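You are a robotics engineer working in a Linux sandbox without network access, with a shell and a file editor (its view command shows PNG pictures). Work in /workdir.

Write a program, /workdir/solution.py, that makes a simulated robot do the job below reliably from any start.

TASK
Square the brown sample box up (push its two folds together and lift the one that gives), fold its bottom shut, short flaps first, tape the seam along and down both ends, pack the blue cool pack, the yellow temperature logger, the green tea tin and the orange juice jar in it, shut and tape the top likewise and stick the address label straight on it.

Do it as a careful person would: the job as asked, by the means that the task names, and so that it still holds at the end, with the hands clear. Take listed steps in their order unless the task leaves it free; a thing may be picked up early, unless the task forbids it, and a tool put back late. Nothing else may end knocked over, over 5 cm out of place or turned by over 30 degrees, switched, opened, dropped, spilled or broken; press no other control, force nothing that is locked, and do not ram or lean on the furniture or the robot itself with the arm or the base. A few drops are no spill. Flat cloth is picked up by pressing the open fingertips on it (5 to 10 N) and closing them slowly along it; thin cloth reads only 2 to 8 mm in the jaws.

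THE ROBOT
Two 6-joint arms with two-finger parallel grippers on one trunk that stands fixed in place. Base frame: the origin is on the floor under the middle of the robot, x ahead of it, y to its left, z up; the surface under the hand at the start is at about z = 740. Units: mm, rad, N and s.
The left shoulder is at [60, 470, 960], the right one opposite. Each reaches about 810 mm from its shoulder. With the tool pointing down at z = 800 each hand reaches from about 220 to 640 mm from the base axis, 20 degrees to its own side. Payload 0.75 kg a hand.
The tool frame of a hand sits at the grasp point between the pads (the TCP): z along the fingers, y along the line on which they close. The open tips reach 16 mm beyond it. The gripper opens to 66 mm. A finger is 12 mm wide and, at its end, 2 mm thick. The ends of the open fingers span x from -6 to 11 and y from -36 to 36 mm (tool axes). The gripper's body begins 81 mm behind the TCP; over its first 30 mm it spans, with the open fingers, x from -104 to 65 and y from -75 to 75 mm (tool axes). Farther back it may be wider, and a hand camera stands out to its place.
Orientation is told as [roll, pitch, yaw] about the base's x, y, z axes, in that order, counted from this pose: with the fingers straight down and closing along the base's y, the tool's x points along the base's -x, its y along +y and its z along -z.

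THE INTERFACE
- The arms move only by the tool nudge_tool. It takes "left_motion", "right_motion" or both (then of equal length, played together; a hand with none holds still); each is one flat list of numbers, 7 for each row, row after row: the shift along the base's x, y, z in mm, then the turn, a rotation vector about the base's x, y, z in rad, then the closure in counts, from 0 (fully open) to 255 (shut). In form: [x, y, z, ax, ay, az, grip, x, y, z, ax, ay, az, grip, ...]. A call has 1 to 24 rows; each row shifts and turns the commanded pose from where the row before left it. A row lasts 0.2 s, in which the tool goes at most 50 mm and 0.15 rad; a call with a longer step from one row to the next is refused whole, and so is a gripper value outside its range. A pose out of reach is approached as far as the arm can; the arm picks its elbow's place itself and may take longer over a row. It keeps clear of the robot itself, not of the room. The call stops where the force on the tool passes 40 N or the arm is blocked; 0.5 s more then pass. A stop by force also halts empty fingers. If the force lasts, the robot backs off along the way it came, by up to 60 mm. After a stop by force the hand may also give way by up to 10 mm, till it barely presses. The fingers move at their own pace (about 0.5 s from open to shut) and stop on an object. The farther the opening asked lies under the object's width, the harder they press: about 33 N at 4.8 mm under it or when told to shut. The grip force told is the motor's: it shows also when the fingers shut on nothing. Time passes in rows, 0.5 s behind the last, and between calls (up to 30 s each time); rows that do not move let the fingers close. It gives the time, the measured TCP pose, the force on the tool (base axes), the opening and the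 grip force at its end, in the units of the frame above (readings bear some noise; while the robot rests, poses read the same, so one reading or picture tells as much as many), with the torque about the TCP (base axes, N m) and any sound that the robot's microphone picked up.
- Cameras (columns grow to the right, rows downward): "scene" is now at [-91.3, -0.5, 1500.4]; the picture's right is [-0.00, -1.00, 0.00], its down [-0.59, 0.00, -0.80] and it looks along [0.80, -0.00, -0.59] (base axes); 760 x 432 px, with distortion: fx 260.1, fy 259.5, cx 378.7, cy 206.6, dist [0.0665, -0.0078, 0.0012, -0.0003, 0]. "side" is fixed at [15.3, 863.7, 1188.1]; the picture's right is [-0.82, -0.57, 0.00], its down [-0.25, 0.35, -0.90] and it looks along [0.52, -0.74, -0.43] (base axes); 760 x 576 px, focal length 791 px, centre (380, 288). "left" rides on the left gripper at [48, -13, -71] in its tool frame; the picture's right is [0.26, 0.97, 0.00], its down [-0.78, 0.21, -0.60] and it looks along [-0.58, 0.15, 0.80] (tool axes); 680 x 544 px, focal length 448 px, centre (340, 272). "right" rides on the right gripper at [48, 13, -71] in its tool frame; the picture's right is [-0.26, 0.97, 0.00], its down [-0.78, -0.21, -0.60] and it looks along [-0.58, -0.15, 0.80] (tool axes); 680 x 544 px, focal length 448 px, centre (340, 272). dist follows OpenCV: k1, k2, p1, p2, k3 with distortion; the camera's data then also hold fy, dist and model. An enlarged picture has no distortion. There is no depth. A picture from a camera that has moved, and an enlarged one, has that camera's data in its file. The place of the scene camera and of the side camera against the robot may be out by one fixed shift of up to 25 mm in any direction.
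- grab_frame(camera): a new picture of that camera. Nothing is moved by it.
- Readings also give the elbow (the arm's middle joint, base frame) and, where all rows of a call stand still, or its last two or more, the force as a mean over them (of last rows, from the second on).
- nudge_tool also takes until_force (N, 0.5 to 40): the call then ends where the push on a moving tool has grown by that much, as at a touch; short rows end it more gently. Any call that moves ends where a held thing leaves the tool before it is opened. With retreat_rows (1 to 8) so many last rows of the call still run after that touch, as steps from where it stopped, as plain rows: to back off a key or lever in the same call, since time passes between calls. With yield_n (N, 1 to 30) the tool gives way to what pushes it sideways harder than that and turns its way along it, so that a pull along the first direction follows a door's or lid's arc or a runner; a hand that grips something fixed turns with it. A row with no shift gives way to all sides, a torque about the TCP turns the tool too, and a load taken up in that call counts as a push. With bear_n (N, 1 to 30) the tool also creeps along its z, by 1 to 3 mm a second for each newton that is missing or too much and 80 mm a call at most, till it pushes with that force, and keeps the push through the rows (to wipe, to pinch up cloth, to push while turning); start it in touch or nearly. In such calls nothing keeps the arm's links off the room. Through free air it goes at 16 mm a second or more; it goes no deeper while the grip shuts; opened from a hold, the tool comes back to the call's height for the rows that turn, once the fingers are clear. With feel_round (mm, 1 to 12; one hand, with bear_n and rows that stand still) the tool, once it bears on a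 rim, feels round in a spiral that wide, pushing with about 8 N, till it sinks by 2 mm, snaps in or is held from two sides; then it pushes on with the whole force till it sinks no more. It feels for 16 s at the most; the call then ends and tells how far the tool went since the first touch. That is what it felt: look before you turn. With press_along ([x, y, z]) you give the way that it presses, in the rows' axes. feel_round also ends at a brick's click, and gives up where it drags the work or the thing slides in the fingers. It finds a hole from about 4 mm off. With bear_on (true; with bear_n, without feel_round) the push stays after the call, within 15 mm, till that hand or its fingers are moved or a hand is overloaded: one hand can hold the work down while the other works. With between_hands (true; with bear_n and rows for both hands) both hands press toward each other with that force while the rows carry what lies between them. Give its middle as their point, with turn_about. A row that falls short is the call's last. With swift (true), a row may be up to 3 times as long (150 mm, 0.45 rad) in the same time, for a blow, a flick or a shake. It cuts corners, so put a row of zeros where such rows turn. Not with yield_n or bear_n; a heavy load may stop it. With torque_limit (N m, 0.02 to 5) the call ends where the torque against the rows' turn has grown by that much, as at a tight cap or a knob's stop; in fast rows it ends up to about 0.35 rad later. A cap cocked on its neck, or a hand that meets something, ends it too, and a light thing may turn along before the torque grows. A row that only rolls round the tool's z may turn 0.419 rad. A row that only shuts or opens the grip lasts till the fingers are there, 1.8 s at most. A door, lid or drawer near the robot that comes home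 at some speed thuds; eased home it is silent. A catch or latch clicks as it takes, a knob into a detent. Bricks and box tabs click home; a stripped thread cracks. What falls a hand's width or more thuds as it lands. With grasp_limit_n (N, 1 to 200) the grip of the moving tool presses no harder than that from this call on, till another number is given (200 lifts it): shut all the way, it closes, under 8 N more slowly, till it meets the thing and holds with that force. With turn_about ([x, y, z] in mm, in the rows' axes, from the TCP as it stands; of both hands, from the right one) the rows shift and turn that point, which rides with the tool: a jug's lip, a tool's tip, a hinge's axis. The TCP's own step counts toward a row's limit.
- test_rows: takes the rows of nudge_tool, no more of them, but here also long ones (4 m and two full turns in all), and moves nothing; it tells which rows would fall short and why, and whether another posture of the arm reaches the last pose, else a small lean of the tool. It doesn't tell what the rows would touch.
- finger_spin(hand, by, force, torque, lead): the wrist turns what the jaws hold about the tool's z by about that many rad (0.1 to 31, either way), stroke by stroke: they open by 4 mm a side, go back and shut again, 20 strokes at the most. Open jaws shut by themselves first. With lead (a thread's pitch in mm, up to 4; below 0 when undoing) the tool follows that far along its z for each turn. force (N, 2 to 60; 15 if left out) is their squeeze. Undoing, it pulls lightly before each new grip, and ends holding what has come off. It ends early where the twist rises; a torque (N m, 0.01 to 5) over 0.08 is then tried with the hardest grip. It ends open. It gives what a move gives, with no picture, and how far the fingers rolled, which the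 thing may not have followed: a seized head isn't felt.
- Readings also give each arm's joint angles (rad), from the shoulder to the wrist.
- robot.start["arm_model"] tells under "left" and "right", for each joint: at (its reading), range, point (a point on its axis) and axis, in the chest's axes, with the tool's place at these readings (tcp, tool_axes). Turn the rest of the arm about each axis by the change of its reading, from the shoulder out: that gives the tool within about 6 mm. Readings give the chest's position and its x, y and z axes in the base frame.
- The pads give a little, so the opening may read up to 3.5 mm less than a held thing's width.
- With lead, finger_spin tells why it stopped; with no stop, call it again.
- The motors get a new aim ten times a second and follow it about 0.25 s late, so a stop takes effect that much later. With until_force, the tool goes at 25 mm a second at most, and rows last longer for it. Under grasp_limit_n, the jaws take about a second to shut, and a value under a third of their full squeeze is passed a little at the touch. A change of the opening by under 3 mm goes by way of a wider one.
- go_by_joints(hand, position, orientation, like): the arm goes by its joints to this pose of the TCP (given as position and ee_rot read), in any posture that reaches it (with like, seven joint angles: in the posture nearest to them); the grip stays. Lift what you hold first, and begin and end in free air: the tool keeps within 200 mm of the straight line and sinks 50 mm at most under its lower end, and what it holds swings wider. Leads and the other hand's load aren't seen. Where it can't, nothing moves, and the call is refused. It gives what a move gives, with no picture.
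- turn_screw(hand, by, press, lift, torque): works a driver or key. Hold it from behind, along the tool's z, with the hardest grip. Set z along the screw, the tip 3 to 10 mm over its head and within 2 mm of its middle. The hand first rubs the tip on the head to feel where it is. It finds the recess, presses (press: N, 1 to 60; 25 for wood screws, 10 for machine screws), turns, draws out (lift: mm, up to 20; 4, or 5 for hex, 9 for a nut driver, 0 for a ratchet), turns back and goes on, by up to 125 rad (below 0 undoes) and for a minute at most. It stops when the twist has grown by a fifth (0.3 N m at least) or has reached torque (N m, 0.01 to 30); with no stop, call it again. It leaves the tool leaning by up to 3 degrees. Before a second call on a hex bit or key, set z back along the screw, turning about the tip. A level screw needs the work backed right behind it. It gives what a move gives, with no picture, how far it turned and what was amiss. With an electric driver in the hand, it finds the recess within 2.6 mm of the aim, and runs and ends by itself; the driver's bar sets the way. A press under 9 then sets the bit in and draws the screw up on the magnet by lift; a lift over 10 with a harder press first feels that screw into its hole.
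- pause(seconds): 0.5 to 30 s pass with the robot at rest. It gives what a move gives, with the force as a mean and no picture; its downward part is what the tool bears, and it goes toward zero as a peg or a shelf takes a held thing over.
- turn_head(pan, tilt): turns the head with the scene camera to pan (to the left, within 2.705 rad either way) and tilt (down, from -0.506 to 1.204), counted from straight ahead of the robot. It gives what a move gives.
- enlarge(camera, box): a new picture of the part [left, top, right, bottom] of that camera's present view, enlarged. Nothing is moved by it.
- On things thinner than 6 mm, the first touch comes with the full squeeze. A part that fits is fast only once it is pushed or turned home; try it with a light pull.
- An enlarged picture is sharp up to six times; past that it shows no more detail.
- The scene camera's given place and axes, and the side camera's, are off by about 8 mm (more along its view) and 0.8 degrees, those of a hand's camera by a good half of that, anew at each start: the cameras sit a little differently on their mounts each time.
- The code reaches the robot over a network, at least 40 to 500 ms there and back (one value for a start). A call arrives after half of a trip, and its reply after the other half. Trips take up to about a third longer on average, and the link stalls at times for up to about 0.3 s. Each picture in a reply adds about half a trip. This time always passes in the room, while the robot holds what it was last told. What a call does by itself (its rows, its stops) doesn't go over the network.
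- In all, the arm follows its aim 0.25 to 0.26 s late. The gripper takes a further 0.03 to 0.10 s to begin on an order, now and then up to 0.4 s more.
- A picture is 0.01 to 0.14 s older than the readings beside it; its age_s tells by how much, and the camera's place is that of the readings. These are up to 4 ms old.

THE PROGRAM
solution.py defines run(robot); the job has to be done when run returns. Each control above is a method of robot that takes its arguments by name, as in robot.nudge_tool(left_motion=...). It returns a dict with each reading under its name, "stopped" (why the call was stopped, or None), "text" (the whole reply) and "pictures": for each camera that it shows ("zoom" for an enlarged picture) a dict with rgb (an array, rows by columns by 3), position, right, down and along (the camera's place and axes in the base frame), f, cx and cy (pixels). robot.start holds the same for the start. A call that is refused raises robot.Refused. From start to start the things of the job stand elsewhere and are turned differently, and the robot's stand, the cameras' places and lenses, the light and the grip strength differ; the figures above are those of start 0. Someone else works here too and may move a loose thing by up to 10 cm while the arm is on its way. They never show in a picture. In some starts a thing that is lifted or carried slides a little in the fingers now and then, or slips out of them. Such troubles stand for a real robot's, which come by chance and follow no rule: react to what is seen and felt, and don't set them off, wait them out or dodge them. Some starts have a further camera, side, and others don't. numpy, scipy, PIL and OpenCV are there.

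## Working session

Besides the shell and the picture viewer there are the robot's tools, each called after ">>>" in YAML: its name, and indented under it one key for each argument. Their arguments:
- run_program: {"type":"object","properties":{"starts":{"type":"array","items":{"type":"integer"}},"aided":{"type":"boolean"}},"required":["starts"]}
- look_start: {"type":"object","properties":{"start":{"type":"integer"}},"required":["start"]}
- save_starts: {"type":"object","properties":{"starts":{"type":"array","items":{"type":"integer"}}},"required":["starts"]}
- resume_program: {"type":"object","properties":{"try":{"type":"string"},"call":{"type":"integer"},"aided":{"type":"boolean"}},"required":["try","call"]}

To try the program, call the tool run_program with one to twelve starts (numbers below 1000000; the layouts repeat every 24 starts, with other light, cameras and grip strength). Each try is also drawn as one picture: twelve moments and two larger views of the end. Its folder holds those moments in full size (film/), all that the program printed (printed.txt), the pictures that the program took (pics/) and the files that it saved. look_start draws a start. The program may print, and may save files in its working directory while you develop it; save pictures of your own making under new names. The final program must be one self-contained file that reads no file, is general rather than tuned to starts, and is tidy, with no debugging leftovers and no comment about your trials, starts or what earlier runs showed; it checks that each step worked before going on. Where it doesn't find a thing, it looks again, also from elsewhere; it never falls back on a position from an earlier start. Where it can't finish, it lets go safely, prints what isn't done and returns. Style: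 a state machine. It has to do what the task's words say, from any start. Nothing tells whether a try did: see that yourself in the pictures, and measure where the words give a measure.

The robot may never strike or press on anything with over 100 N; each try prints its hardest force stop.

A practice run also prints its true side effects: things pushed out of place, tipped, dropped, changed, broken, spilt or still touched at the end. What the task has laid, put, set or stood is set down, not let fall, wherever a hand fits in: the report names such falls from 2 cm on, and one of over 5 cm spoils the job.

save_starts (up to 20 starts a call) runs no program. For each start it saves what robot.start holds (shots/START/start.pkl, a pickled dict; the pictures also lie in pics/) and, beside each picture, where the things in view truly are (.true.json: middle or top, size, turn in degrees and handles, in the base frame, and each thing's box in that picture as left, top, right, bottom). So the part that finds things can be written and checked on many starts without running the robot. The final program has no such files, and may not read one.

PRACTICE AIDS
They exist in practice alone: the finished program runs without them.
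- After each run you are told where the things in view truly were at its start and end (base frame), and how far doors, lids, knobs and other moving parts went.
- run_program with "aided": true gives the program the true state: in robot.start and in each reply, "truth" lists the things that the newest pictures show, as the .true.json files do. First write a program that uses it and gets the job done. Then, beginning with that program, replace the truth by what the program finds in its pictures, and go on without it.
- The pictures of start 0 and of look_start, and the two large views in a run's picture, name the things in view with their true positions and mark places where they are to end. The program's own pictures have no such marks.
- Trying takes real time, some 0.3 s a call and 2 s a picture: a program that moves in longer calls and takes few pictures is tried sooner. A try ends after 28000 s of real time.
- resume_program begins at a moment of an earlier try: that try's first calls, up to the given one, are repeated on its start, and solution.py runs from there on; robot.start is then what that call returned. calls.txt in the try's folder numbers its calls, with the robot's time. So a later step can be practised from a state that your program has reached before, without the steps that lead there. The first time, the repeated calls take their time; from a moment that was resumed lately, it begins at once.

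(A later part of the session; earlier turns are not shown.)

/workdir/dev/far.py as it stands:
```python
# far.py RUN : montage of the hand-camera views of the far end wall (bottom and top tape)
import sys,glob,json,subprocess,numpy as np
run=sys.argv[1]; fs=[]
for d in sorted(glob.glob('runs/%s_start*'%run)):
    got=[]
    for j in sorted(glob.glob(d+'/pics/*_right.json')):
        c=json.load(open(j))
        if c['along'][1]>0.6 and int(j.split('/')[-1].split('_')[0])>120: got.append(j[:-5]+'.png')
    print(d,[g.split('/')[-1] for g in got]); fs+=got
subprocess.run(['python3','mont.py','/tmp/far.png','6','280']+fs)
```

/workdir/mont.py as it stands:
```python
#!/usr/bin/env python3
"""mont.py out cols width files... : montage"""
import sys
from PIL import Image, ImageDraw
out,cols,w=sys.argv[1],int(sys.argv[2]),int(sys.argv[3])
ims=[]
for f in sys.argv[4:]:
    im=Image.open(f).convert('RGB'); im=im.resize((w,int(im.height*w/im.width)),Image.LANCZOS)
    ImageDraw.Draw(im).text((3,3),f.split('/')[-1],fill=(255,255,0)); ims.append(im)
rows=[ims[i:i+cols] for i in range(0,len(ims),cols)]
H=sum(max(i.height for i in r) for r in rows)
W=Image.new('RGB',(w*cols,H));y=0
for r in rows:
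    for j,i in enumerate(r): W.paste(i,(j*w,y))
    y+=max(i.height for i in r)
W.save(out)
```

>>> run_program:
  starts: [9600,9602,9604,9606,9608,9610,9613,9614,9617,9621,9622,9623]

```text
start 9600: the program ran to its end; ended at 1161 s after 538 calls; force stops 0; side effects: none; picture: runs/096_start9600/film.png
truly, at the start (base frame, mm): brown sample box middle [489.0, 138.0, 742.0], turned -100.0 degrees; blue cool pack middle [582.0, 355.0, 752.0], turned 25.0 degrees; brown sample box inside top [445.0, 146.0, 828.0], turned -100.0 degrees; yellow temperature logger middle [520.0, 529.0, 750.0], turned -2.0 degrees; green tea tin middle [444.0, 345.0, 760.0], turned -58.0 degrees; orange juice jar middle [375.0, 510.0, 770.0], turned 165.0 degrees; address label middle [561.0, -421.0, 815.0], turned -66.0 degrees; brown sample box back bottom flap middle [367.0, -13.0, 752.0], turned to 0.0 degrees (shut 90.0, open 0.0); brown sample box back wall middle [459.0, -29.0, 752.0], turned to 178.0 degrees (shut 90.0, open 0.0); brown sample box front bottom flap middle [396.0, 155.0, 742.0], turned to 0.0 degrees (shut 90.0, open 0.0); brown sample box left bottom flap middle [406.0, 189.0, 749.0], turned to 0.0 degrees (shut 90.0, open 0.0); brown sample box left wall middle [495.0, 173.0, 749.0], turned to 2.0 degrees (shut 90.0, open 0.0); brown sample box back top flap middle [551.0, -45.0, 752.0], turned to 0.0 degrees (shut 90.0, open 0.0); brown sample box front top flap middle [581.0, 122.0, 742.0], turned to 0.0 degrees (shut 90.0, open 0.0); brown sample box left top flap middle [583.0, 157.0, 749.0], turned to 0.0 degrees (shut 90.0, open 0.0)
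truly, at the end (base frame, mm): brown sample box middle [462.0, 50.0, 792.0], turned -44.0 degrees; blue cool pack middle [398.0, -17.0, 759.0], turned -45.0 degrees; brown sample box inside top [402.0, -12.0, 748.0], turned -44.0 degrees; yellow temperature logger middle [398.0, -18.0, 781.0], turned -44.0 degrees; green tea tin middle [442.0, 29.0, 763.0], turned 91.0 degrees; orange juice jar middle [358.0, -57.0, 774.0], turned 136.0 degrees; address label middle [372.0, -40.0, 845.0], turned -133.0 degrees; label feeder middle [584.0, -410.0, 777.0], turned -66.0 degrees
truly, parts that move: brown sample box back bottom flap turns from 90 (shut) to 0 (open) degrees: 0 at the start, -0.2 to 90.4 on the way, 90 at the end; brown sample box back wall turns from 90 (shut) to 0 (open) degrees: 178 at the start, 45 to 178 on the way, 89.9 at the end; brown sample box front bottom flap turns from 90 (shut) to 0 (open) degrees: 0 at the start, 0 to 90.4 on the way, 90 at the end; brown sample box left bottom flap turns from 90 (shut) to 0 (open) degrees: 0 at the start, 0 to 159.1 on the way, 89.7 at the end; brown sample box left wall turns from 90 (shut) to 0 (open) degrees: 2 at the start, 2 to 135 on the way, 90.1 at the end; brown sample box back top flap turns from 90 (shut) to 0 (open) degrees: 0 at the start, -71.4 to 90.4 on the way, 90.3 at the end; brown sample box front top flap turns from 90 (shut) to 0 (open) degrees: 0 at the start, -69.2 to 90.4 on the way, 90.2 at the end; brown sample box left top flap turns from 90 (shut) to 0 (open) degrees: 0 at the start, 0 to 159.5 on the way, 90 at the end
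The parcel is done.

start 9602: the program ran to its end; ended at 1006 s after 499 calls; force stops 0; side effects: none; picture: runs/096_start9602/film.png
truly, at the start (base frame, mm): brown sample box middle [485.0, 24.0, 742.0], turned -94.0 degrees; blue cool pack middle [388.0, 289.0, 752.0], turned 22.0 degrees; brown sample box inside top [441.0, 28.0, 828.0], turned -94.0 degrees; yellow temperature logger middle [515.0, 210.0, 750.0], turned -64.0 degrees; green tea tin middle [422.0, 435.0, 760.0], turned -111.0 degrees; orange juice jar middle [593.0, 337.0, 770.0], turned -30.0 degrees; address label middle [394.0, -546.0, 815.0], turned -81.0 degrees; brown sample box back bottom flap middle [378.0, -138.0, 752.0], turned to 0.0 degrees (shut 90.0, open 0.0); brown sample box right bottom flap middle [380.0, -173.0, 745.0], turned to -0.0 degrees (shut 90.0, open 0.0); brown sample box front bottom flap middle [391.0, 32.0, 742.0], turned to 0.0 degrees (shut 90.0, open 0.0); brown sample box back wall middle [472.0, -145.0, 752.0], turned to 178.0 degrees (shut 90.0, open 0.0); brown sample box left bottom flap middle [398.0, 66.0, 749.0], turned to 0.0 degrees (shut 90.0, open 0.0); brown sample box left wall middle [488.0, 59.0, 749.0], turned to 2.0 degrees (shut 90.0, open 0.0); brown sample box back top flap middle [566.0, -152.0, 752.0], turned to 0.0 degrees (shut 90.0, open 0.0); brown sample box front top flap middle [579.0, 17.0, 742.0], turned to 0.0 degrees (shut 90.0, open 0.0); brown sample box left top flap middle [577.0, 53.0, 749.0], turned to 0.0 degrees (shut 90.0, open 0.0)
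truly, at the end (base frame, mm): brown sample box middle [442.0, 44.0, 792.0], turned -33.0 degrees; blue cool pack middle [393.0, -34.0, 759.0], turned 147.0 degrees; brown sample box inside top [395.0, -29.0, 748.0], turned -33.0 degrees; yellow temperature logger middle [391.0, -35.0, 781.0], turned -36.0 degrees; green tea tin middle [427.0, 20.0, 763.0], turned 52.0 degrees; orange juice jar middle [361.0, -82.0, 774.0], turned -123.0 degrees; address label middle [373.0, -66.0, 845.0], turned -122.0 degrees; label feeder middle [420.0, -542.0, 777.0], turned -81.0 degrees; red tape gun middle [483.0, -374.0, 769.0], turned -8.0 degrees
truly, parts that move: brown sample box back bottom flap turns from 90 (shut) to 0 (open) degrees: 0 at the start, 0 to 90.4 on the way, 90 at the end; brown sample box right bottom flap turns from 90 (shut) to 0 (open) degrees: -0 at the start, -0 to 158.3 on the way, 89.7 at the end; brown sample box front bottom flap turns from 90 (shut) to 0 (open) degrees: 0 at the start, 0 to 90.4 on the way, 90 at the end; brown sample box back wall turns from 90 (shut) to 0 (open) degrees: 178 at the start, 45 to 178 on the way, 90.1 at the end; brown sample box left bottom flap turns from 90 (shut) to 0 (open) degrees: 0 at the start, 0 to 158.9 on the way, 89.7 at the end; brown sample box left wall turns from 90 (shut) to 0 (open) degrees: 2 at the start, 2 to 135 on the way, 89.9 at the end; brown sample box back top flap turns from 90 (shut) to 0 (open) degrees: 0 at the start, -71.7 to 90.4 on the way, 90.3 at the end; brown sample box front top flap turns from 90 (shut) to 0 (open) degrees: 0 at the start, -70.8 to 90.4 on the way, 90.2 at the end
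The parcel is done.

start 9604: the program ran to its end; ended at 1082 s after 540 calls; force stops 0; side effects: none; picture: runs/096_start9604/film.png
truly, at the start (base frame, mm): brown sample box middle [485.0, 94.0, 742.0], turned -96.0 degrees; blue cool pack middle [628.0, 291.0, 752.0], turned 127.0 degrees; brown sample box inside top [441.0, 98.0, 828.0], turned -96.0 degrees; yellow temperature logger middle [437.0, 331.0, 750.0], turned -32.0 degrees; green tea tin middle [387.0, 452.0, 760.0], turned 54.0 degrees; orange juice jar middle [355.0, 304.0, 770.0], turned 97.0 degrees; address label middle [562.0, -473.0, 815.0], turned -97.0 degrees; brown sample box back bottom flap middle [376.0, -66.0, 752.0], turned to 0.0 degrees (shut 90.0, open 0.0); brown sample box right bottom flap middle [376.0, -102.0, 745.0], turned to -0.0 degrees (shut 90.0, open 0.0); brown sample box back wall middle [469.0, -76.0, 752.0], turned to 178.0 degrees (shut 90.0, open 0.0); brown sample box front bottom flap middle [392.0, 103.0, 742.0], turned to 0.0 degrees (shut 90.0, open 0.0); brown sample box left bottom flap middle [399.0, 137.0, 749.0], turned to 0.0 degrees (shut 90.0, open 0.0); brown sample box left wall middle [489.0, 129.0, 749.0], turned to 2.0 degrees (shut 90.0, open 0.0); brown sample box back top flap middle [562.0, -85.0, 752.0], turned to 0.0 degrees (shut 90.0, open 0.0); red tape gun middle [449.0, -303.0, 769.0], turned 10.0 degrees; brown sample box left top flap middle [578.0, 120.0, 749.0], turned to 0.0 degrees (shut 90.0, open 0.0)
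truly, at the end (base frame, mm): brown sample box middle [432.0, 32.0, 792.0], turned -34.0 degrees; blue cool pack middle [385.0, -45.0, 759.0], turned 146.0 degrees; brown sample box inside top [383.0, -40.0, 748.0], turned -34.0 degrees; yellow temperature logger middle [379.0, -46.0, 781.0], turned -36.0 degrees; green tea tin middle [417.0, 8.0, 763.0], turned -130.0 degrees; address label middle [355.0, -78.0, 845.0], turned -124.0 degrees; red tape gun middle [449.0, -302.0, 769.0], turned 9.0 degrees; label feeder middle [587.0, -476.0, 777.0], turned -97.0 degrees
truly, parts that move: brown sample box back bottom flap turns from 90 (shut) to 0 (open) degrees: 0 at the start, 0 to 90.4 on the way, 90 at the end; brown sample box right bottom flap turns from 90 (shut) to 0 (open) degrees: -0 at the start, -0 to 158.6 on the way, 89.7 at the end; brown sample box back wall turns from 90 (shut) to 0 (open) degrees: 178 at the start, 45 to 178 on the way, 89.8 at the end; brown sample box front bottom flap turns from 90 (shut) to 0 (open) degrees: 0 at the start, 0 to 90.4 on the way, 90 at the end; brown sample box left bottom flap turns from 90 (shut) to 0 (open) degrees: 0 at the start, 0 to 159.4 on the way, 89.7 at the end; brown sample box left wall turns from 90 (shut) to 0 (open) degrees: 2 at the start, 2 to 135 on the way, 90.2 at the end; brown sample box back top flap turns from 90 (shut) to 0 (open) degrees: 0 at the start, -72.8 to 90.3 on the way, 90.3 at the end; brown sample box left top flap turns from 90 (shut) to 0 (open) degrees: 0 at the start, 0 to 159.3 on the way, 90 at the end
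Trouble in pack: stopped in row 8 (left hand): the held thing left the tool; the commanded pose is now the measured one
Trouble in check_packed: the cool pack is not in the box
The parcel is done.

start 9606: the program ran to its end; ended at 1016 s after 510 calls; force stops 0; side effects: none; picture: runs/096_start9606/film.png
truly, at the start (base frame, mm): brown sample box middle [459.0, 48.0, 742.0], turned -82.0 degrees; blue cool pack middle [454.0, 355.0, 752.0], turned -19.0 degrees; brown sample box inside top [415.0, 41.0, 828.0], turned -82.0 degrees; yellow temperature logger middle [681.0, 257.0, 750.0], turned -97.0 degrees; green tea tin middle [332.0, 302.0, 760.0], turned 48.0 degrees; orange juice jar middle [561.0, 248.0, 770.0], turned 8.0 degrees; address label middle [420.0, -567.0, 815.0], turned -94.0 degrees; brown sample box left bottom flap middle [365.0, 69.0, 749.0], turned to 0.0 degrees (shut 90.0, open 0.0); brown sample box left wall middle [454.0, 83.0, 749.0], turned to 2.0 degrees (shut 90.0, open 0.0); brown sample box front bottom flap middle [366.0, 34.0, 742.0], turned to 0.0 degrees (shut 90.0, open 0.0); brown sample box left top flap middle [543.0, 96.0, 749.0], turned to 0.0 degrees (shut 90.0, open 0.0); brown sample box back bottom flap middle [391.0, -134.0, 752.0], turned to 0.0 degrees (shut 90.0, open 0.0); brown sample box front top flap middle [552.0, 62.0, 742.0], turned to 0.0 degrees (shut 90.0, open 0.0); brown sample box back wall middle [484.0, -120.0, 752.0], turned to 178.0 degrees (shut 90.0, open 0.0); brown sample box back top flap middle [577.0, -107.0, 752.0], turned to 0.0 degrees (shut 90.0, open 0.0)
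truly, at the end (base frame, mm): brown sample box middle [439.0, 40.0, 792.0], turned -33.0 degrees; blue cool pack middle [388.0, -40.0, 759.0], turned -33.0 degrees; brown sample box inside top [392.0, -33.0, 748.0], turned -33.0 degrees; yellow temperature logger middle [387.0, -41.0, 781.0], turned -34.0 degrees; green tea tin middle [424.0, 15.0, 763.0], turned -112.0 degrees; orange juice jar middle [356.0, -85.0, 774.0], turned -33.0 degrees; address label middle [368.0, -71.0, 845.0], turned -123.0 degrees; label feeder middle [446.0, -569.0, 777.0], turned -95.0 degrees; red tape gun middle [525.0, -358.0, 769.0], turned 15.0 degrees
truly, parts that move: brown sample box left bottom flap turns from 90 (shut) to 0 (open) degrees: 0 at the start, 0 to 158.9 on the way, 89.7 at the end; brown sample box left wall turns from 90 (shut) to 0 (open) degrees: 2 at the start, 2 to 135 on the way, 90.1 at the end; brown sample box front bottom flap turns from 90 (shut) to 0 (open) degrees: 0 at the start, 0 to 90.3 on the way, 90 at the end; brown sample box left top flap turns from 90 (shut) to 0 (open) degrees: 0 at the start, 0 to 159.2 on the way, 90 at the end; brown sample box back bottom flap turns from 90 (shut) to 0 (open) degrees: 0 at the start, 0 to 90.3 on the way, 90 at the end; brown sample box front top flap turns from 90 (shut) to 0 (open) degrees: 0 at the start, -67.2 to 90.3 on the way, 90.2 at the end; brown sample box back wall turns from 90 (shut) to 0 (open) degrees: 178 at the start, 45 to 178 on the way, 89.9 at the end; brown sample box back top flap turns from 90 (shut) to 0 (open) degrees: 0 at the start, -72.4 to 90.4 on the way, 90.3 at the end
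The parcel is done.

start 9608: the program ran to its end; ended at 1069 s after 539 calls; force stops 0; side effects: none; picture: runs/096_start9608/film.png
truly, at the start (base frame, mm): brown sample box middle [490.0, 112.0, 742.0], turned -87.0 degrees; blue cool pack middle [638.0, 383.0, 752.0], turned 141.0 degrees; brown sample box inside top [446.0, 110.0, 828.0], turned -87.0 degrees; yellow temperature logger middle [374.0, 544.0, 750.0], turned -116.0 degrees; green tea tin middle [300.0, 356.0, 760.0], turned 54.0 degrees; orange juice jar middle [521.0, 368.0, 770.0], turned 168.0 degrees; address label middle [406.0, -496.0, 815.0], turned -55.0 degrees; brown sample box left bottom flap middle [398.0, 142.0, 749.0], turned to 0.0 degrees (shut 90.0, open 0.0); brown sample box back bottom flap middle [405.0, -63.0, 752.0], turned to 0.0 degrees (shut 90.0, open 0.0); brown sample box left wall middle [488.0, 147.0, 749.0], turned to 2.0 degrees (shut 90.0, open 0.0); brown sample box right bottom flap middle [411.0, -97.0, 745.0], turned to -0.0 degrees (shut 90.0, open 0.0); brown sample box front bottom flap middle [396.0, 107.0, 742.0], turned to 0.0 degrees (shut 90.0, open 0.0); brown sample box left top flap middle [578.0, 152.0, 749.0], turned to 0.0 degrees (shut 90.0, open 0.0); brown sample box back wall middle [499.0, -58.0, 752.0], turned to 178.0 degrees (shut 90.0, open 0.0); brown sample box front top flap middle [584.0, 117.0, 742.0], turned to 0.0 degrees (shut 90.0, open 0.0); red tape gun middle [457.0, -264.0, 769.0], turned -8.0 degrees
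truly, at the end (base frame, mm): brown sample box middle [428.0, 40.0, 792.0], turned -44.0 degrees; blue cool pack middle [361.0, -28.0, 759.0], turned 135.0 degrees; brown sample box inside top [368.0, -22.0, 748.0], turned -44.0 degrees; yellow temperature logger middle [361.0, -29.0, 781.0], turned -45.0 degrees; green tea tin middle [408.0, 19.0, 763.0], turned -120.0 degrees; orange juice jar middle [322.0, -66.0, 774.0], turned 136.0 degrees; address label middle [336.0, -53.0, 845.0], turned -133.0 degrees; label feeder middle [428.0, -481.0, 777.0], turned -55.0 degrees; red tape gun middle [459.0, -265.0, 769.0], turned -8.0 degrees
truly, parts that move: brown sample box left bottom flap turns from 90 (shut) to 0 (open) degrees: 0 at the start, 0 to 158.9 on the way, 89.7 at the end; brown sample box back bottom flap turns from 90 (shut) to 0 (open) degrees: 0 at the start, 0 to 90.4 on the way, 90 at the end; brown sample box left wall turns from 90 (shut) to 0 (open) degrees: 2 at the start, 2 to 135 on the way, 90 at the end; brown sample box right bottom flap turns from 90 (shut) to 0 (open) degrees: -0 at the start, -0 to 158.5 on the way, 89.7 at the end; brown sample box front bottom flap turns from 90 (shut) to 0 (open) degrees: 0 at the start, 0 to 90.4 on the way, 90 at the end; brown sample box left top flap turns from 90 (shut) to 0 (open) degrees: 0 at the start, 0 to 159.4 on the way, 90 at the end; brown sample box back wall turns from 90 (shut) to 0 (open) degrees: 178 at the start, 45 to 178 on the way, 90 at the end; brown sample box front top flap turns from 90 (shut) to 0 (open) degrees: 0 at the start, -70.9 to 90.3 on the way, 90.2 at the end
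The parcel is done.

start 9610: the program ran to its end; ended at 935 s after 499 calls; force stops 0; side effects: none; picture: runs/096_start9610/film.png
truly, at the start (base frame, mm): brown sample box middle [400.0, 33.0, 742.0], turned -76.0 degrees; blue cool pack middle [594.0, 260.0, 752.0], turned 79.0 degrees; brown sample box inside top [356.0, 23.0, 828.0], turned -76.0 degrees; yellow temperature logger middle [446.0, 345.0, 750.0], turned 122.0 degrees; green tea tin middle [291.0, 262.0, 760.0], turned -93.0 degrees; orange juice jar middle [383.0, 221.0, 770.0], turned 175.0 degrees; address label middle [435.0, -540.0, 815.0], turned -90.0 degrees; brown sample box back bottom flap middle [349.0, -154.0, 752.0], turned to 0.0 degrees (shut 90.0, open 0.0); brown sample box front bottom flap middle [309.0, 11.0, 742.0], turned to 0.0 degrees (shut 90.0, open 0.0); brown sample box back wall middle [440.0, -132.0, 752.0], turned to 178.0 degrees (shut 90.0, open 0.0); brown sample box left bottom flap middle [304.0, 46.0, 749.0], turned to 0.0 degrees (shut 90.0, open 0.0); brown sample box left wall middle [391.0, 67.0, 749.0], turned to 2.0 degrees (shut 90.0, open 0.0); brown sample box back top flap middle [531.0, -110.0, 752.0], turned to 0.0 degrees (shut 90.0, open 0.0); brown sample box front top flap middle [491.0, 55.0, 742.0], turned to 0.0 degrees (shut 90.0, open 0.0); brown sample box left top flap middle [479.0, 89.0, 749.0], turned to 0.0 degrees (shut 90.0, open 0.0); red tape gun middle [485.0, -348.0, 769.0], turned -6.0 degrees
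truly, at the end (base frame, mm): brown sample box middle [397.0, 47.0, 792.0], turned -35.0 degrees; blue cool pack middle [345.0, -31.0, 759.0], turned 145.0 degrees; brown sample box inside top [348.0, -25.0, 748.0], turned -35.0 degrees; yellow temperature logger middle [345.0, -30.0, 781.0], turned 145.0 degrees; green tea tin middle [382.0, 21.0, 763.0], turned 61.0 degrees; orange juice jar middle [311.0, -76.0, 774.0], turned 145.0 degrees; address label middle [323.0, -61.0, 845.0], turned -125.0 degrees; label feeder middle [462.0, -540.0, 777.0], turned -91.0 degrees; red tape gun middle [486.0, -347.0, 769.0], turned -5.0 degrees
truly, parts that move: brown sample box back bottom flap turns from 90 (shut) to 0 (open) degrees: 0 at the start, 0 to 90.4 on the way, 90 at the end; brown sample box front bottom flap turns from 90 (shut) to 0 (open) degrees: 0 at the start, 0 to 90.4 on the way, 90 at the end; brown sample box back wall turns from 90 (shut) to 0 (open) degrees: 178 at the start, 45.5 to 178 on the way, 90.1 at the end; brown sample box left bottom flap turns from 90 (shut) to 0 (open) degrees: 0 at the start, 0 to 158.4 on the way, 89.7 at the end; brown sample box left wall turns from 90 (shut) to 0 (open) degrees: 2 at the start, 2 to 134.5 on the way, 89.9 at the end; brown sample box back top flap turns from 90 (shut) to 0 (open) degrees: 0 at the start, -72 to 90.4 on the way, 90.3 at the end; brown sample box front top flap turns from 90 (shut) to 0 (open) degrees: 0 at the start, -68 to 90.3 on the way, 90.2 at the end; brown sample box left top flap turns from 90 (shut) to 0 (open) degrees: 0 at the start, 0 to 158.7 on the way, 90 at the end
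The parcel is done.

start 9613: the program ran to its end; ended at 977 s after 516 calls; force stops 0; side effects: none; picture: runs/096_start9613/film.png
truly, at the start (base frame, mm): brown sample box middle [404.0, 99.0, 742.0], turned -83.0 degrees; blue cool pack middle [604.0, 320.0, 752.0], turned 36.0 degrees; brown sample box inside top [360.0, 94.0, 828.0], turned -83.0 degrees; yellow temperature logger middle [480.0, 380.0, 750.0], turned 111.0 degrees; green tea tin middle [401.0, 324.0, 760.0], turned 171.0 degrees; orange juice jar middle [445.0, 502.0, 770.0], turned 46.0 degrees; address label middle [490.0, -492.0, 815.0], turned -58.0 degrees; brown sample box back bottom flap middle [331.0, -80.0, 752.0], turned to 0.0 degrees (shut 90.0, open 0.0); brown sample box back wall middle [424.0, -69.0, 752.0], turned to 178.0 degrees (shut 90.0, open 0.0); brown sample box front bottom flap middle [311.0, 88.0, 742.0], turned to 0.0 degrees (shut 90.0, open 0.0); brown sample box back top flap middle [518.0, -58.0, 752.0], turned to 0.0 degrees (shut 90.0, open 0.0); brown sample box left bottom flap middle [311.0, 124.0, 749.0], turned to 0.0 degrees (shut 90.0, open 0.0); brown sample box left wall middle [400.0, 134.0, 749.0], turned to 2.0 degrees (shut 90.0, open 0.0); brown sample box front top flap middle [497.0, 111.0, 742.0], turned to 0.0 degrees (shut 90.0, open 0.0); brown sample box left top flap middle [489.0, 145.0, 749.0], turned to 0.0 degrees (shut 90.0, open 0.0); red tape gun middle [580.0, -279.0, 769.0], turned 2.0 degrees
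truly, at the end (base frame, mm): brown sample box middle [421.0, 48.0, 792.0], turned -43.0 degrees; blue cool pack middle [359.0, -20.0, 759.0], turned -43.0 degrees; brown sample box inside top [362.0, -16.0, 748.0], turned -43.0 degrees; yellow temperature logger middle [357.0, -21.0, 781.0], turned 137.0 degrees; green tea tin middle [401.0, 27.0, 763.0], turned -39.0 degrees; orange juice jar middle [319.0, -62.0, 774.0], turned -43.0 degrees; address label middle [328.0, -46.0, 845.0], turned -132.0 degrees; label feeder middle [512.0, -478.0, 777.0], turned -58.0 degrees
truly, parts that move: brown sample box back bottom flap turns from 90 (shut) to 0 (open) degrees: 0 at the start, -0.3 to 90.3 on the way, 90 at the end; brown sample box back wall turns from 90 (shut) to 0 (open) degrees: 178 at the start, 45 to 178 on the way, 90 at the end; brown sample box front bottom flap turns from 90 (shut) to 0 (open) degrees: 0 at the start, 0 to 90.3 on the way, 90 at the end; brown sample box back top flap turns from 90 (shut) to 0 (open) degrees: 0 at the start, -70.9 to 90.3 on the way, 90.3 at the end; brown sample box left bottom flap turns from 90 (shut) to 0 (open) degrees: 0 at the start, 0 to 158.7 on the way, 89.7 at the end; brown sample box left wall turns from 90 (shut) to 0 (open) degrees: 2 at the start, 2 to 135 on the way, 90 at the end; brown sample box front top flap turns from 90 (shut) to 0 (open) degrees: 0 at the start, -68.8 to 90.3 on the way, 90.2 at the end; brown sample box left top flap turns from 90 (shut) to 0 (open) degrees: 0 at the start, 0 to 158.7 on the way, 90 at the end
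The parcel is done.

start 9614: the program ran to its end; ended at 1051 s after 519 calls; force stops 0; side effects: none; picture: runs/096_start9614/film.png
truly, at the start (base frame, mm): brown sample box middle [350.0, 217.0, 742.0], turned -58.0 degrees; blue cool pack middle [540.0, 480.0, 752.0], turned 76.0 degrees; brown sample box inside top [312.0, 194.0, 828.0], turned -58.0 degrees; yellow temperature logger middle [440.0, 443.0, 750.0], turned 107.0 degrees; green tea tin middle [313.0, 599.0, 760.0], turned -9.0 degrees; orange juice jar middle [338.0, 448.0, 770.0], turned 114.0 degrees; address label middle [346.0, -342.0, 815.0], turned -118.0 degrees; brown sample box back bottom flap middle [359.0, 23.0, 752.0], turned to 0.0 degrees (shut 90.0, open 0.0); brown sample box front bottom flap middle [270.0, 168.0, 742.0], turned to 0.0 degrees (shut 90.0, open 0.0); brown sample box back wall middle [439.0, 73.0, 752.0], turned to 178.0 degrees (shut 90.0, open 0.0); brown sample box left bottom flap middle [255.0, 200.0, 749.0], turned to 0.0 degrees (shut 90.0, open 0.0); brown sample box left wall middle [332.0, 247.0, 749.0], turned to 2.0 degrees (shut 90.0, open 0.0); brown sample box left top flap middle [408.0, 294.0, 749.0], turned to 0.0 degrees (shut 90.0, open 0.0); brown sample box back top flap middle [519.0, 122.0, 752.0], turned to 0.0 degrees (shut 90.0, open 0.0); brown sample box right top flap middle [534.0, 90.0, 745.0], turned to -0.0 degrees (shut 90.0, open 0.0); brown sample box front top flap middle [430.0, 267.0, 742.0], turned to 0.0 degrees (shut 90.0, open 0.0)
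truly, at the end (base frame, mm): brown sample box middle [420.0, 113.0, 792.0], turned -44.0 degrees; blue cool pack middle [357.0, 47.0, 759.0], turned -43.0 degrees; brown sample box inside top [360.0, 50.0, 748.0], turned -44.0 degrees; yellow temperature logger middle [353.0, 46.0, 781.0], turned -45.0 degrees; green tea tin middle [401.0, 92.0, 763.0], turned 115.0 degrees; orange juice jar middle [316.0, 5.0, 774.0], turned -133.0 degrees; address label middle [333.0, 16.0, 845.0], turned -134.0 degrees; label feeder middle [369.0, -353.0, 777.0], turned -119.0 degrees; brown sample box left top flap middle [303.0, 105.0, 839.0], turned to 90.0 degrees (shut 90.0, open 0.0)
truly, parts that move: brown sample box back bottom flap turns from 90 (shut) to 0 (open) degrees: 0 at the start, 0 to 90.4 on the way, 90 at the end; brown sample box front bottom flap turns from 90 (shut) to 0 (open) degrees: 0 at the start, 0 to 90.4 on the way, 90 at the end; brown sample box back wall turns from 90 (shut) to 0 (open) degrees: 178 at the start, 45 to 178 on the way, 90 at the end; brown sample box left bottom flap turns from 90 (shut) to 0 (open) degrees: 0 at the start, 0 to 159.1 on the way, 89.7 at the end; brown sample box left wall turns from 90 (shut) to 0 (open) degrees: 2 at the start, 2 to 135 on the way, 90 at the end; brown sample box left top flap turns from 90 (shut) to 0 (open) degrees: 0 at the start, 0 to 158.9 on the way, 90 at the end; brown sample box back top flap turns from 90 (shut) to 0 (open) degrees: 0 at the start, -72.6 to 90.4 on the way, 90.3 at the end; brown sample box right top flap turns from 90 (shut) to 0 (open) degrees: -0 at the start, -0 to 158.8 on the way, 90 at the end
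The parcel is done.

start 9617: the program ran to its end; ended at 956 s after 519 calls; force stops 0; side effects: none; picture: runs/096_start9617/film.png
truly, at the start (base frame, mm): brown sample box middle [451.0, 75.0, 742.0], turned -96.0 degrees; blue cool pack middle [580.0, 315.0, 752.0], turned 75.0 degrees; brown sample box inside top [407.0, 79.0, 828.0], turned -96.0 degrees; yellow temperature logger middle [391.0, 275.0, 750.0], turned -92.0 degrees; green tea tin middle [413.0, 361.0, 760.0], turned -170.0 degrees; orange juice jar middle [476.0, 282.0, 770.0], turned -148.0 degrees; address label middle [499.0, -524.0, 815.0], turned -94.0 degrees; brown sample box left bottom flap middle [365.0, 119.0, 749.0], turned to 0.0 degrees (shut 90.0, open 0.0); brown sample box back bottom flap middle [341.0, -85.0, 752.0], turned to 0.0 degrees (shut 90.0, open 0.0); brown sample box left wall middle [454.0, 110.0, 749.0], turned to 2.0 degrees (shut 90.0, open 0.0); brown sample box front bottom flap middle [358.0, 84.0, 742.0], turned to 0.0 degrees (shut 90.0, open 0.0); brown sample box back wall middle [435.0, -94.0, 752.0], turned to 178.0 degrees (shut 90.0, open 0.0); brown sample box left top flap middle [544.0, 101.0, 749.0], turned to 0.0 degrees (shut 90.0, open 0.0); brown sample box back top flap middle [528.0, -103.0, 752.0], turned to 0.0 degrees (shut 90.0, open 0.0); brown sample box front top flap middle [544.0, 66.0, 742.0], turned to 0.0 degrees (shut 90.0, open 0.0); red tape gun middle [431.0, -296.0, 769.0], turned 10.0 degrees
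truly, at the end (base frame, mm): brown sample box middle [420.0, 48.0, 792.0], turned -36.0 degrees; blue cool pack middle [368.0, -28.0, 759.0], turned 144.0 degrees; brown sample box inside top [369.0, -22.0, 748.0], turned -36.0 degrees; yellow temperature logger middle [367.0, -29.0, 781.0], turned -38.0 degrees; green tea tin middle [401.0, 26.0, 763.0], turned -8.0 degrees; orange juice jar middle [335.0, -75.0, 774.0], turned 144.0 degrees; address label middle [344.0, -57.0, 845.0], turned -126.0 degrees; label feeder middle [525.0, -525.0, 777.0], turned -94.0 degrees; red tape gun middle [435.0, -294.0, 769.0], turned 8.0 degrees
truly, parts that move: brown sample box left bottom flap turns from 90 (shut) to 0 (open) degrees: 0 at the start, 0 to 158.7 on the way, 89.7 at the end; brown sample box back bottom flap turns from 90 (shut) to 0 (open) degrees: 0 at the start, 0 to 90.3 on the way, 90 at the end; brown sample box left wall turns from 90 (shut) to 0 (open) degrees: 2 at the start, 2 to 135 on the way, 90 at the end; brown sample box front bottom flap turns from 90 (shut) to 0 (open) degrees: 0 at the start, 0 to 90.3 on the way, 90 at the end; brown sample box back wall turns from 90 (shut) to 0 (open) degrees: 178 at the start, 45 to 178 on the way, 90 at the end; brown sample box left top flap turns from 90 (shut) to 0 (open) degrees: 0 at the start, 0 to 159.4 on the way, 90 at the end; brown sample box back top flap turns from 90 (shut) to 0 (open) degrees: 0 at the start, -70.9 to 90.3 on the way, 90.3 at the end; brown sample box front top flap turns from 90 (shut) to 0 (open) degrees: 0 at the start, -68.9 to 90.3 on the way, 90.2 at the end
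Trouble in pack: stopped in row 8 (left hand): the held thing left the tool; the commanded pose is now the measured one
Trouble in check_packed: the cool pack is not in the box
The parcel is done.

start 9621: the program ran to its end; ended at 998 s after 512 calls; force stops 0; side effects: none; picture: runs/096_start9621/film.png
truly, at the start (base frame, mm): brown sample box middle [470.0, 47.0, 742.0], turned -114.0 degrees; blue cool pack middle [642.0, 286.0, 752.0], turned -85.0 degrees; brown sample box inside top [430.0, 65.0, 828.0], turned -114.0 degrees; yellow temperature logger middle [322.0, 392.0, 750.0], turned 102.0 degrees; green tea tin middle [501.0, 278.0, 760.0], turned -164.0 degrees; orange juice jar middle [401.0, 258.0, 770.0], turned -20.0 degrees; address label middle [519.0, -567.0, 815.0], turned -83.0 degrees; brown sample box left bottom flap middle [402.0, 115.0, 749.0], turned to 0.0 degrees (shut 90.0, open 0.0); brown sample box front bottom flap middle [384.0, 85.0, 742.0], turned to 0.0 degrees (shut 90.0, open 0.0); brown sample box left wall middle [484.0, 79.0, 749.0], turned to 2.0 degrees (shut 90.0, open 0.0); brown sample box back bottom flap middle [316.0, -71.0, 752.0], turned to 0.0 degrees (shut 90.0, open 0.0); brown sample box right bottom flap middle [306.0, -105.0, 745.0], turned to -0.0 degrees (shut 90.0, open 0.0); brown sample box back wall middle [402.0, -108.0, 752.0], turned to 178.0 degrees (shut 90.0, open 0.0); brown sample box left top flap middle [567.0, 43.0, 749.0], turned to 0.0 degrees (shut 90.0, open 0.0); brown sample box back top flap middle [488.0, -146.0, 752.0], turned to 0.0 degrees (shut 90.0, open 0.0); brown sample box front top flap middle [556.0, 10.0, 742.0], turned to 0.0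 degrees (shut 90.0, open 0.0)
truly, at the end (base frame, mm): brown sample box middle [401.0, 44.0, 792.0], turned -34.0 degrees; blue cool pack middle [350.0, -34.0, 759.0], turned -34.0 degrees; brown sample box inside top [352.0, -28.0, 748.0], turned -34.0 degrees; yellow temperature logger middle [346.0, -37.0, 781.0], turned 143.0 degrees; green tea tin middle [385.0, 20.0, 763.0], turned -9.0 degrees; orange juice jar middle [316.0, -80.0, 774.0], turned -125.0 degrees; address label middle [322.0, -63.0, 845.0], turned -125.0 degrees; label feeder middle [545.0, -563.0, 777.0], turned -83.0 degrees; red tape gun middle [553.0, -378.0, 769.0], turned -8.0 degrees
truly, parts that move: brown sample box left bottom flap turns from 90 (shut) to 0 (open) degrees: 0 at the start, 0 to 159.2 on the way, 89.7 at the end; brown sample box front bottom flap turns from 90 (shut) to 0 (open) degrees: 0 at the start, 0 to 90.3 on the way, 90 at the end; brown sample box left wall turns from 90 (shut) to 0 (open) degrees: 2 at the start, 2 to 135 on the way, 89.9 at the end; brown sample box back bottom flap turns from 90 (shut) to 0 (open) degrees: 0 at the start, 0 to 90.3 on the way, 90 at the end; brown sample box right bottom flap turns from 90 (shut) to 0 (open) degrees: -0 at the start, -0 to 158.7 on the way, 89.7 at the end; brown sample box back wall turns from 90 (shut) to 0 (open) degrees: 178 at the start, 45 to 178 on the way, 90.1 at the end; brown sample box left top flap turns from 90 (shut) to 0 (open) degrees: 0 at the start, 0 to 159.4 on the way, 90 at the end; brown sample box back top flap turns from 90 (shut) to 0 (open) degrees: 0 at the start, -70.1 to 90.3 on the way, 90.3 at the end
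The parcel is done.

start 9622: the program ran to its end; ended at 1243 s after 527 calls; force stops 0; side effects: none; picture: runs/096_start9622/film.png
truly, at the start (base frame, mm): brown sample box middle [351.0, 118.0, 742.0], turned -76.0 degrees; blue cool pack middle [614.0, 90.0, 752.0], turned -85.0 degrees; brown sample box inside top [308.0, 108.0, 828.0], turned -76.0 degrees; yellow temperature logger middle [424.0, 437.0, 750.0], turned 12.0 degrees; green tea tin middle [374.0, 322.0, 760.0], turned -105.0 degrees; orange juice jar middle [296.0, 336.0, 770.0], turned 8.0 degrees; address label middle [454.0, -511.0, 815.0], turned -70.0 degrees; label feeder middle [479.0, -503.0, 777.0], turned -70.0 degrees; brown sample box left top flap middle [430.0, 173.0, 749.0], turned to 0.0 degrees (shut 90.0, open 0.0); brown sample box left wall middle [343.0, 152.0, 749.0], turned to 2.0 degrees (shut 90.0, open 0.0); brown sample box front top flap middle [443.0, 140.0, 742.0], turned to 0.0 degrees (shut 90.0, open 0.0); brown sample box left bottom flap middle [256.0, 131.0, 749.0], turned to 0.0 degrees (shut 90.0, open 0.0); brown sample box front bottom flap middle [260.0, 96.0, 742.0], turned to 0.0 degrees (shut 90.0, open 0.0); red tape gun middle [472.0, -248.0, 769.0], turned 21.0 degrees
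truly, at the end (base frame, mm): brown sample box middle [407.0, 65.0, 792.0], turned -34.0 degrees; blue cool pack middle [355.0, -15.0, 759.0], turned -34.0 degrees; brown sample box inside top [359.0, -7.0, 748.0], turned -34.0 degrees; yellow temperature logger middle [348.0, -16.0, 781.0], turned 147.0 degrees; green tea tin middle [394.0, 39.0, 763.0], turned 82.0 degrees; orange juice jar middle [324.0, -60.0, 774.0], turned 146.0 degrees; address label middle [333.0, -44.0, 845.0], turned -123.0 degrees; label feeder middle [479.0, -503.0, 777.0], turned -70.0 degrees; red tape gun middle [473.0, -250.0, 769.0], turned 20.0 degrees
truly, parts that move: brown sample box left top flap turns from 90 (shut) to 0 (open) degrees: 0 at the start, 0 to 158.6 on the way, 90 at the end; brown sample box left wall turns from 90 (shut) to 0 (open) degrees: 2 at the start, 2 to 135 on the way, 89.1 at the end; brown sample box front top flap turns from 90 (shut) to 0 (open) degrees: 0 at the start, -69.6 to 90.3 on the way, 90.2 at the end; brown sample box left bottom flap turns from 90 (shut) to 0 (open) degrees: 0 at the start, 0 to 158.8 on the way, 89.7 at the end; brown sample box front bottom flap turns from 90 (shut) to 0 (open) degrees: 0 at the start, 0 to 90.3 on the way, 90 at the end; brown sample box back wall turns from 90 (shut) to 0 (open) degrees: 178 at the start, 45 to 178 on the way, 90.9 at the end; brown sample box back bottom flap turns from 90 (shut) to 0 (open) degrees: 0 at the start, 0 to 90.3 on the way, 90 at the end; brown sample box back top flap turns from 90 (shut) to 0 (open) degrees: 0 at the start, -72.7 to 90.4 on the way, 90.3 at the end
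The parcel is done.

start 9623: the program ran to its end; ended at 941 s after 491 calls; force stops 0; side effects: none; picture: runs/096_start9623/film.png
truly, at the start (base frame, mm): brown sample box middle [385.0, 104.0, 742.0], turned -70.0 degrees; blue cool pack middle [559.0, 427.0, 752.0], turned 155.0 degrees; brown sample box inside top [343.0, 89.0, 828.0], turned -70.0 degrees; yellow temperature logger middle [646.0, 229.0, 750.0], turned 32.0 degrees; green tea tin middle [308.0, 325.0, 760.0], turned -1.0 degrees; orange juice jar middle [316.0, 433.0, 770.0], turned 53.0 degrees; address label middle [448.0, -493.0, 815.0], turned -92.0 degrees; brown sample box back bottom flap middle [354.0, -87.0, 752.0], turned to 0.0 degrees (shut 90.0, open 0.0); brown sample box right bottom flap middle [369.0, -119.0, 745.0], turned to -0.0 degrees (shut 90.0, open 0.0); brown sample box back wall middle [442.0, -56.0, 752.0], turned to 178.0 degrees (shut 90.0, open 0.0); brown sample box front bottom flap middle [296.0, 73.0, 742.0], turned to 0.0 degrees (shut 90.0, open 0.0); brown sample box left bottom flap middle [288.0, 107.0, 749.0], turned to 0.0 degrees (shut 90.0, open 0.0); brown sample box back top flap middle [530.0, -24.0, 752.0], turned to 0.0 degrees (shut 90.0, open 0.0); brown sample box left wall middle [373.0, 137.0, 749.0], turned to 2.0 degrees (shut 90.0, open 0.0); red tape gun middle [442.0, -296.0, 769.0], turned -1.0 degrees; brown sample box front top flap middle [473.0, 136.0, 742.0], turned to 0.0 degrees (shut 90.0, open 0.0)
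truly, at the end (base frame, mm): brown sample box middle [394.0, 50.0, 792.0], turned -35.0 degrees; blue cool pack middle [342.0, -26.0, 759.0], turned 144.0 degrees; brown sample box inside top [344.0, -21.0, 748.0], turned -35.0 degrees; yellow temperature logger middle [342.0, -27.0, 781.0], turned -39.0 degrees; green tea tin middle [379.0, 26.0, 763.0], turned -27.0 degrees; orange juice jar middle [310.0, -74.0, 774.0], turned -126.0 degrees; address label middle [318.0, -58.0, 845.0], turned -125.0 degrees; label feeder middle [474.0, -494.0, 777.0], turned -92.0 degrees; red tape gun middle [443.0, -294.0, 769.0], turned 2.0 degrees
truly, parts that move: brown sample box back bottom flap turns from 90 (shut) to 0 (open) degrees: 0 at the start, 0 to 90.3 on the way, 90 at the end; brown sample box right bottom flap turns from 90 (shut) to 0 (open) degrees: -0 at the start, -0 to 158.8 on the way, 89.7 at the end; brown sample box back wall turns from 90 (shut) to 0 (open) degrees: 178 at the start, 45 to 178 on the way, 90.1 at the end; brown sample box front bottom flap turns from 90 (shut) to 0 (open) degrees: 0 at the start, 0 to 90.4 on the way, 90 at the end; brown sample box left bottom flap turns from 90 (shut) to 0 (open) degrees: 0 at the start, 0 to 158.7 on the way, 89.7 at the end; brown sample box back top flap turns from 90 (shut) to 0 (open) degrees: 0 at the start, -72.1 to 90.4 on the way, 90.3 at the end; brown sample box left wall turns from 90 (shut) to 0 (open) degrees: 2 at the start, 2 to 135 on the way, 89.9 at the end; brown sample box front top flap turns from 90 (shut) to 0 (open) degrees: 0 at the start, -67.2 to 90.3 on the way, 90.2 at the end
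The parcel is done.
```

```bash
cd /workdir && ls -d runs/096_start* && F=$(for d in runs/096_start*; do ls $d/pics/*_zoom.png | tail -1; done) && echo $F && python3 mont.py /tmp/m.png 4 450 $F && python3 dev/far.py 096; ls runs/096_start9604/pics | grep png | head -200; cat runs/096_start9604/printed.txt
```

```text
runs/096_start9600
runs/096_start9602
runs/096_start9604
runs/096_start9606
runs/096_start9608
runs/096_start9610
runs/096_start9613
runs/096_start9614
runs/096_start9617
runs/096_start9621
runs/096_start9622
runs/096_start9623
runs/096_start9600/pics/597_zoom.png runs/096_start9602/pics/554_zoom.png runs/096_start9604/pics/596_zoom.png runs/096_start9606/pics/565_zoom.png runs/096_start9608/pics/595_zoom.png runs/096_start9610/pics/553_zoom.png runs/096_start9613/pics/570_zoom.png runs/096_start9614/pics/575_zoom.png runs/096_start9617/pics/574_zoom.png runs/096_start9621/pics/567_zoom.png runs/096_start9622/pics/584_zoom.png runs/096_start9623/pics/543_zoom.png
runs/096_start9600 ['238_right.png', '529_right.png']
runs/096_start9602 ['232_right.png', '511_right.png']
runs/096_start9604 ['238_right.png', '554_right.png']
runs/096_start9606 ['229_right.png', '520_right.png']
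runs/096_start9608 ['240_right.png', '532_right.png']
runs/096_start9610 ['243_right.png', '509_right.png']
runs/096_start9613 ['228_right.png', '507_right.png']
runs/096_start9614 ['246_right.png', '511_right.png']
runs/096_start9617 ['237_right.png', '530_right.png']
runs/096_start9621 ['245_right.png', '521_right.png']
runs/096_start9622 ['243_right.png', '541_right.png']
runs/096_start9623 ['228_right.png', '501_right.png']
000_left.png
000_right.png
000_scene.png
000_side.png
003_scene.png
004_zoom.png
005_zoom.png
007_right.png
010_right.png
012_right.png
015_right.png
017_right.png
020_right.png
022_right.png
025_right.png
027_right.png
031_left.png
034_left.png
036_left.png
039_left.png
041_left.png
043_left.png
046_left.png
049_left.png
051_left.png
054_zoom.png
055_zoom.png
057_zoom.png
060_zoom.png
067_zoom.png
070_zoom.png
090_zoom.png
099_zoom.png
121_zoom.png
122_zoom.png
125_zoom.png
129_zoom.png
137_zoom.png
149_zoom.png
150_zoom.png
153_zoom.png
167_zoom.png
172_zoom.png
173_zoom.png
178_right.png
180_right.png
186_zoom.png
232_zoom.png
233_zoom.png
234_zoom.png
235_zoom.png
236_zoom.png
238_right.png
240_zoom.png
247_zoom.png
258_zoom.png
265_zoom.png
281_zoom.png
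282_zoom.png
283_zoom.png
284_zoom.png
286_zoom.png
291_zoom.png
292_zoom.png
295_left.png
298_left.png
306_left.png
308_left.png
310_left.png
316_zoom.png
317_zoom.png
319_left.png
321_left.png
326_zoom.png
341_left.png
342_zoom.png
351_zoom.png
353_left.png
355_left.png
360_zoom.png
375_left.png
376_zoom.png
378_left.png
380_left.png
386_zoom.png
401_left.png
402_zoom.png
407_zoom.png
419_zoom.png
424_zoom.png
426_left.png
428_left.png
434_zoom.png
445_left.png
446_zoom.png
449_zoom.png
453_zoom.png
460_zoom.png
471_zoom.png
472_zoom.png
474_zoom.png
487_zoom.png
493_zoom.png
494_zoom.png
499_right.png
501_right.png
506_zoom.png
548_zoom.png
549_zoom.png
550_zoom.png
551_zoom.png
552_zoom.png
554_right.png
556_zoom.png
557_zoom.png
559_right.png
561_right.png
570_zoom.png
571_zoom.png
573_left.png
595_zoom.png
596_zoom.png
Trouble in pack: stopped in row 8 (left hand): the held thing left the tool; the commanded pose is now the measured one
Trouble in check_packed: the cool pack is not in the box
The parcel is done.
```

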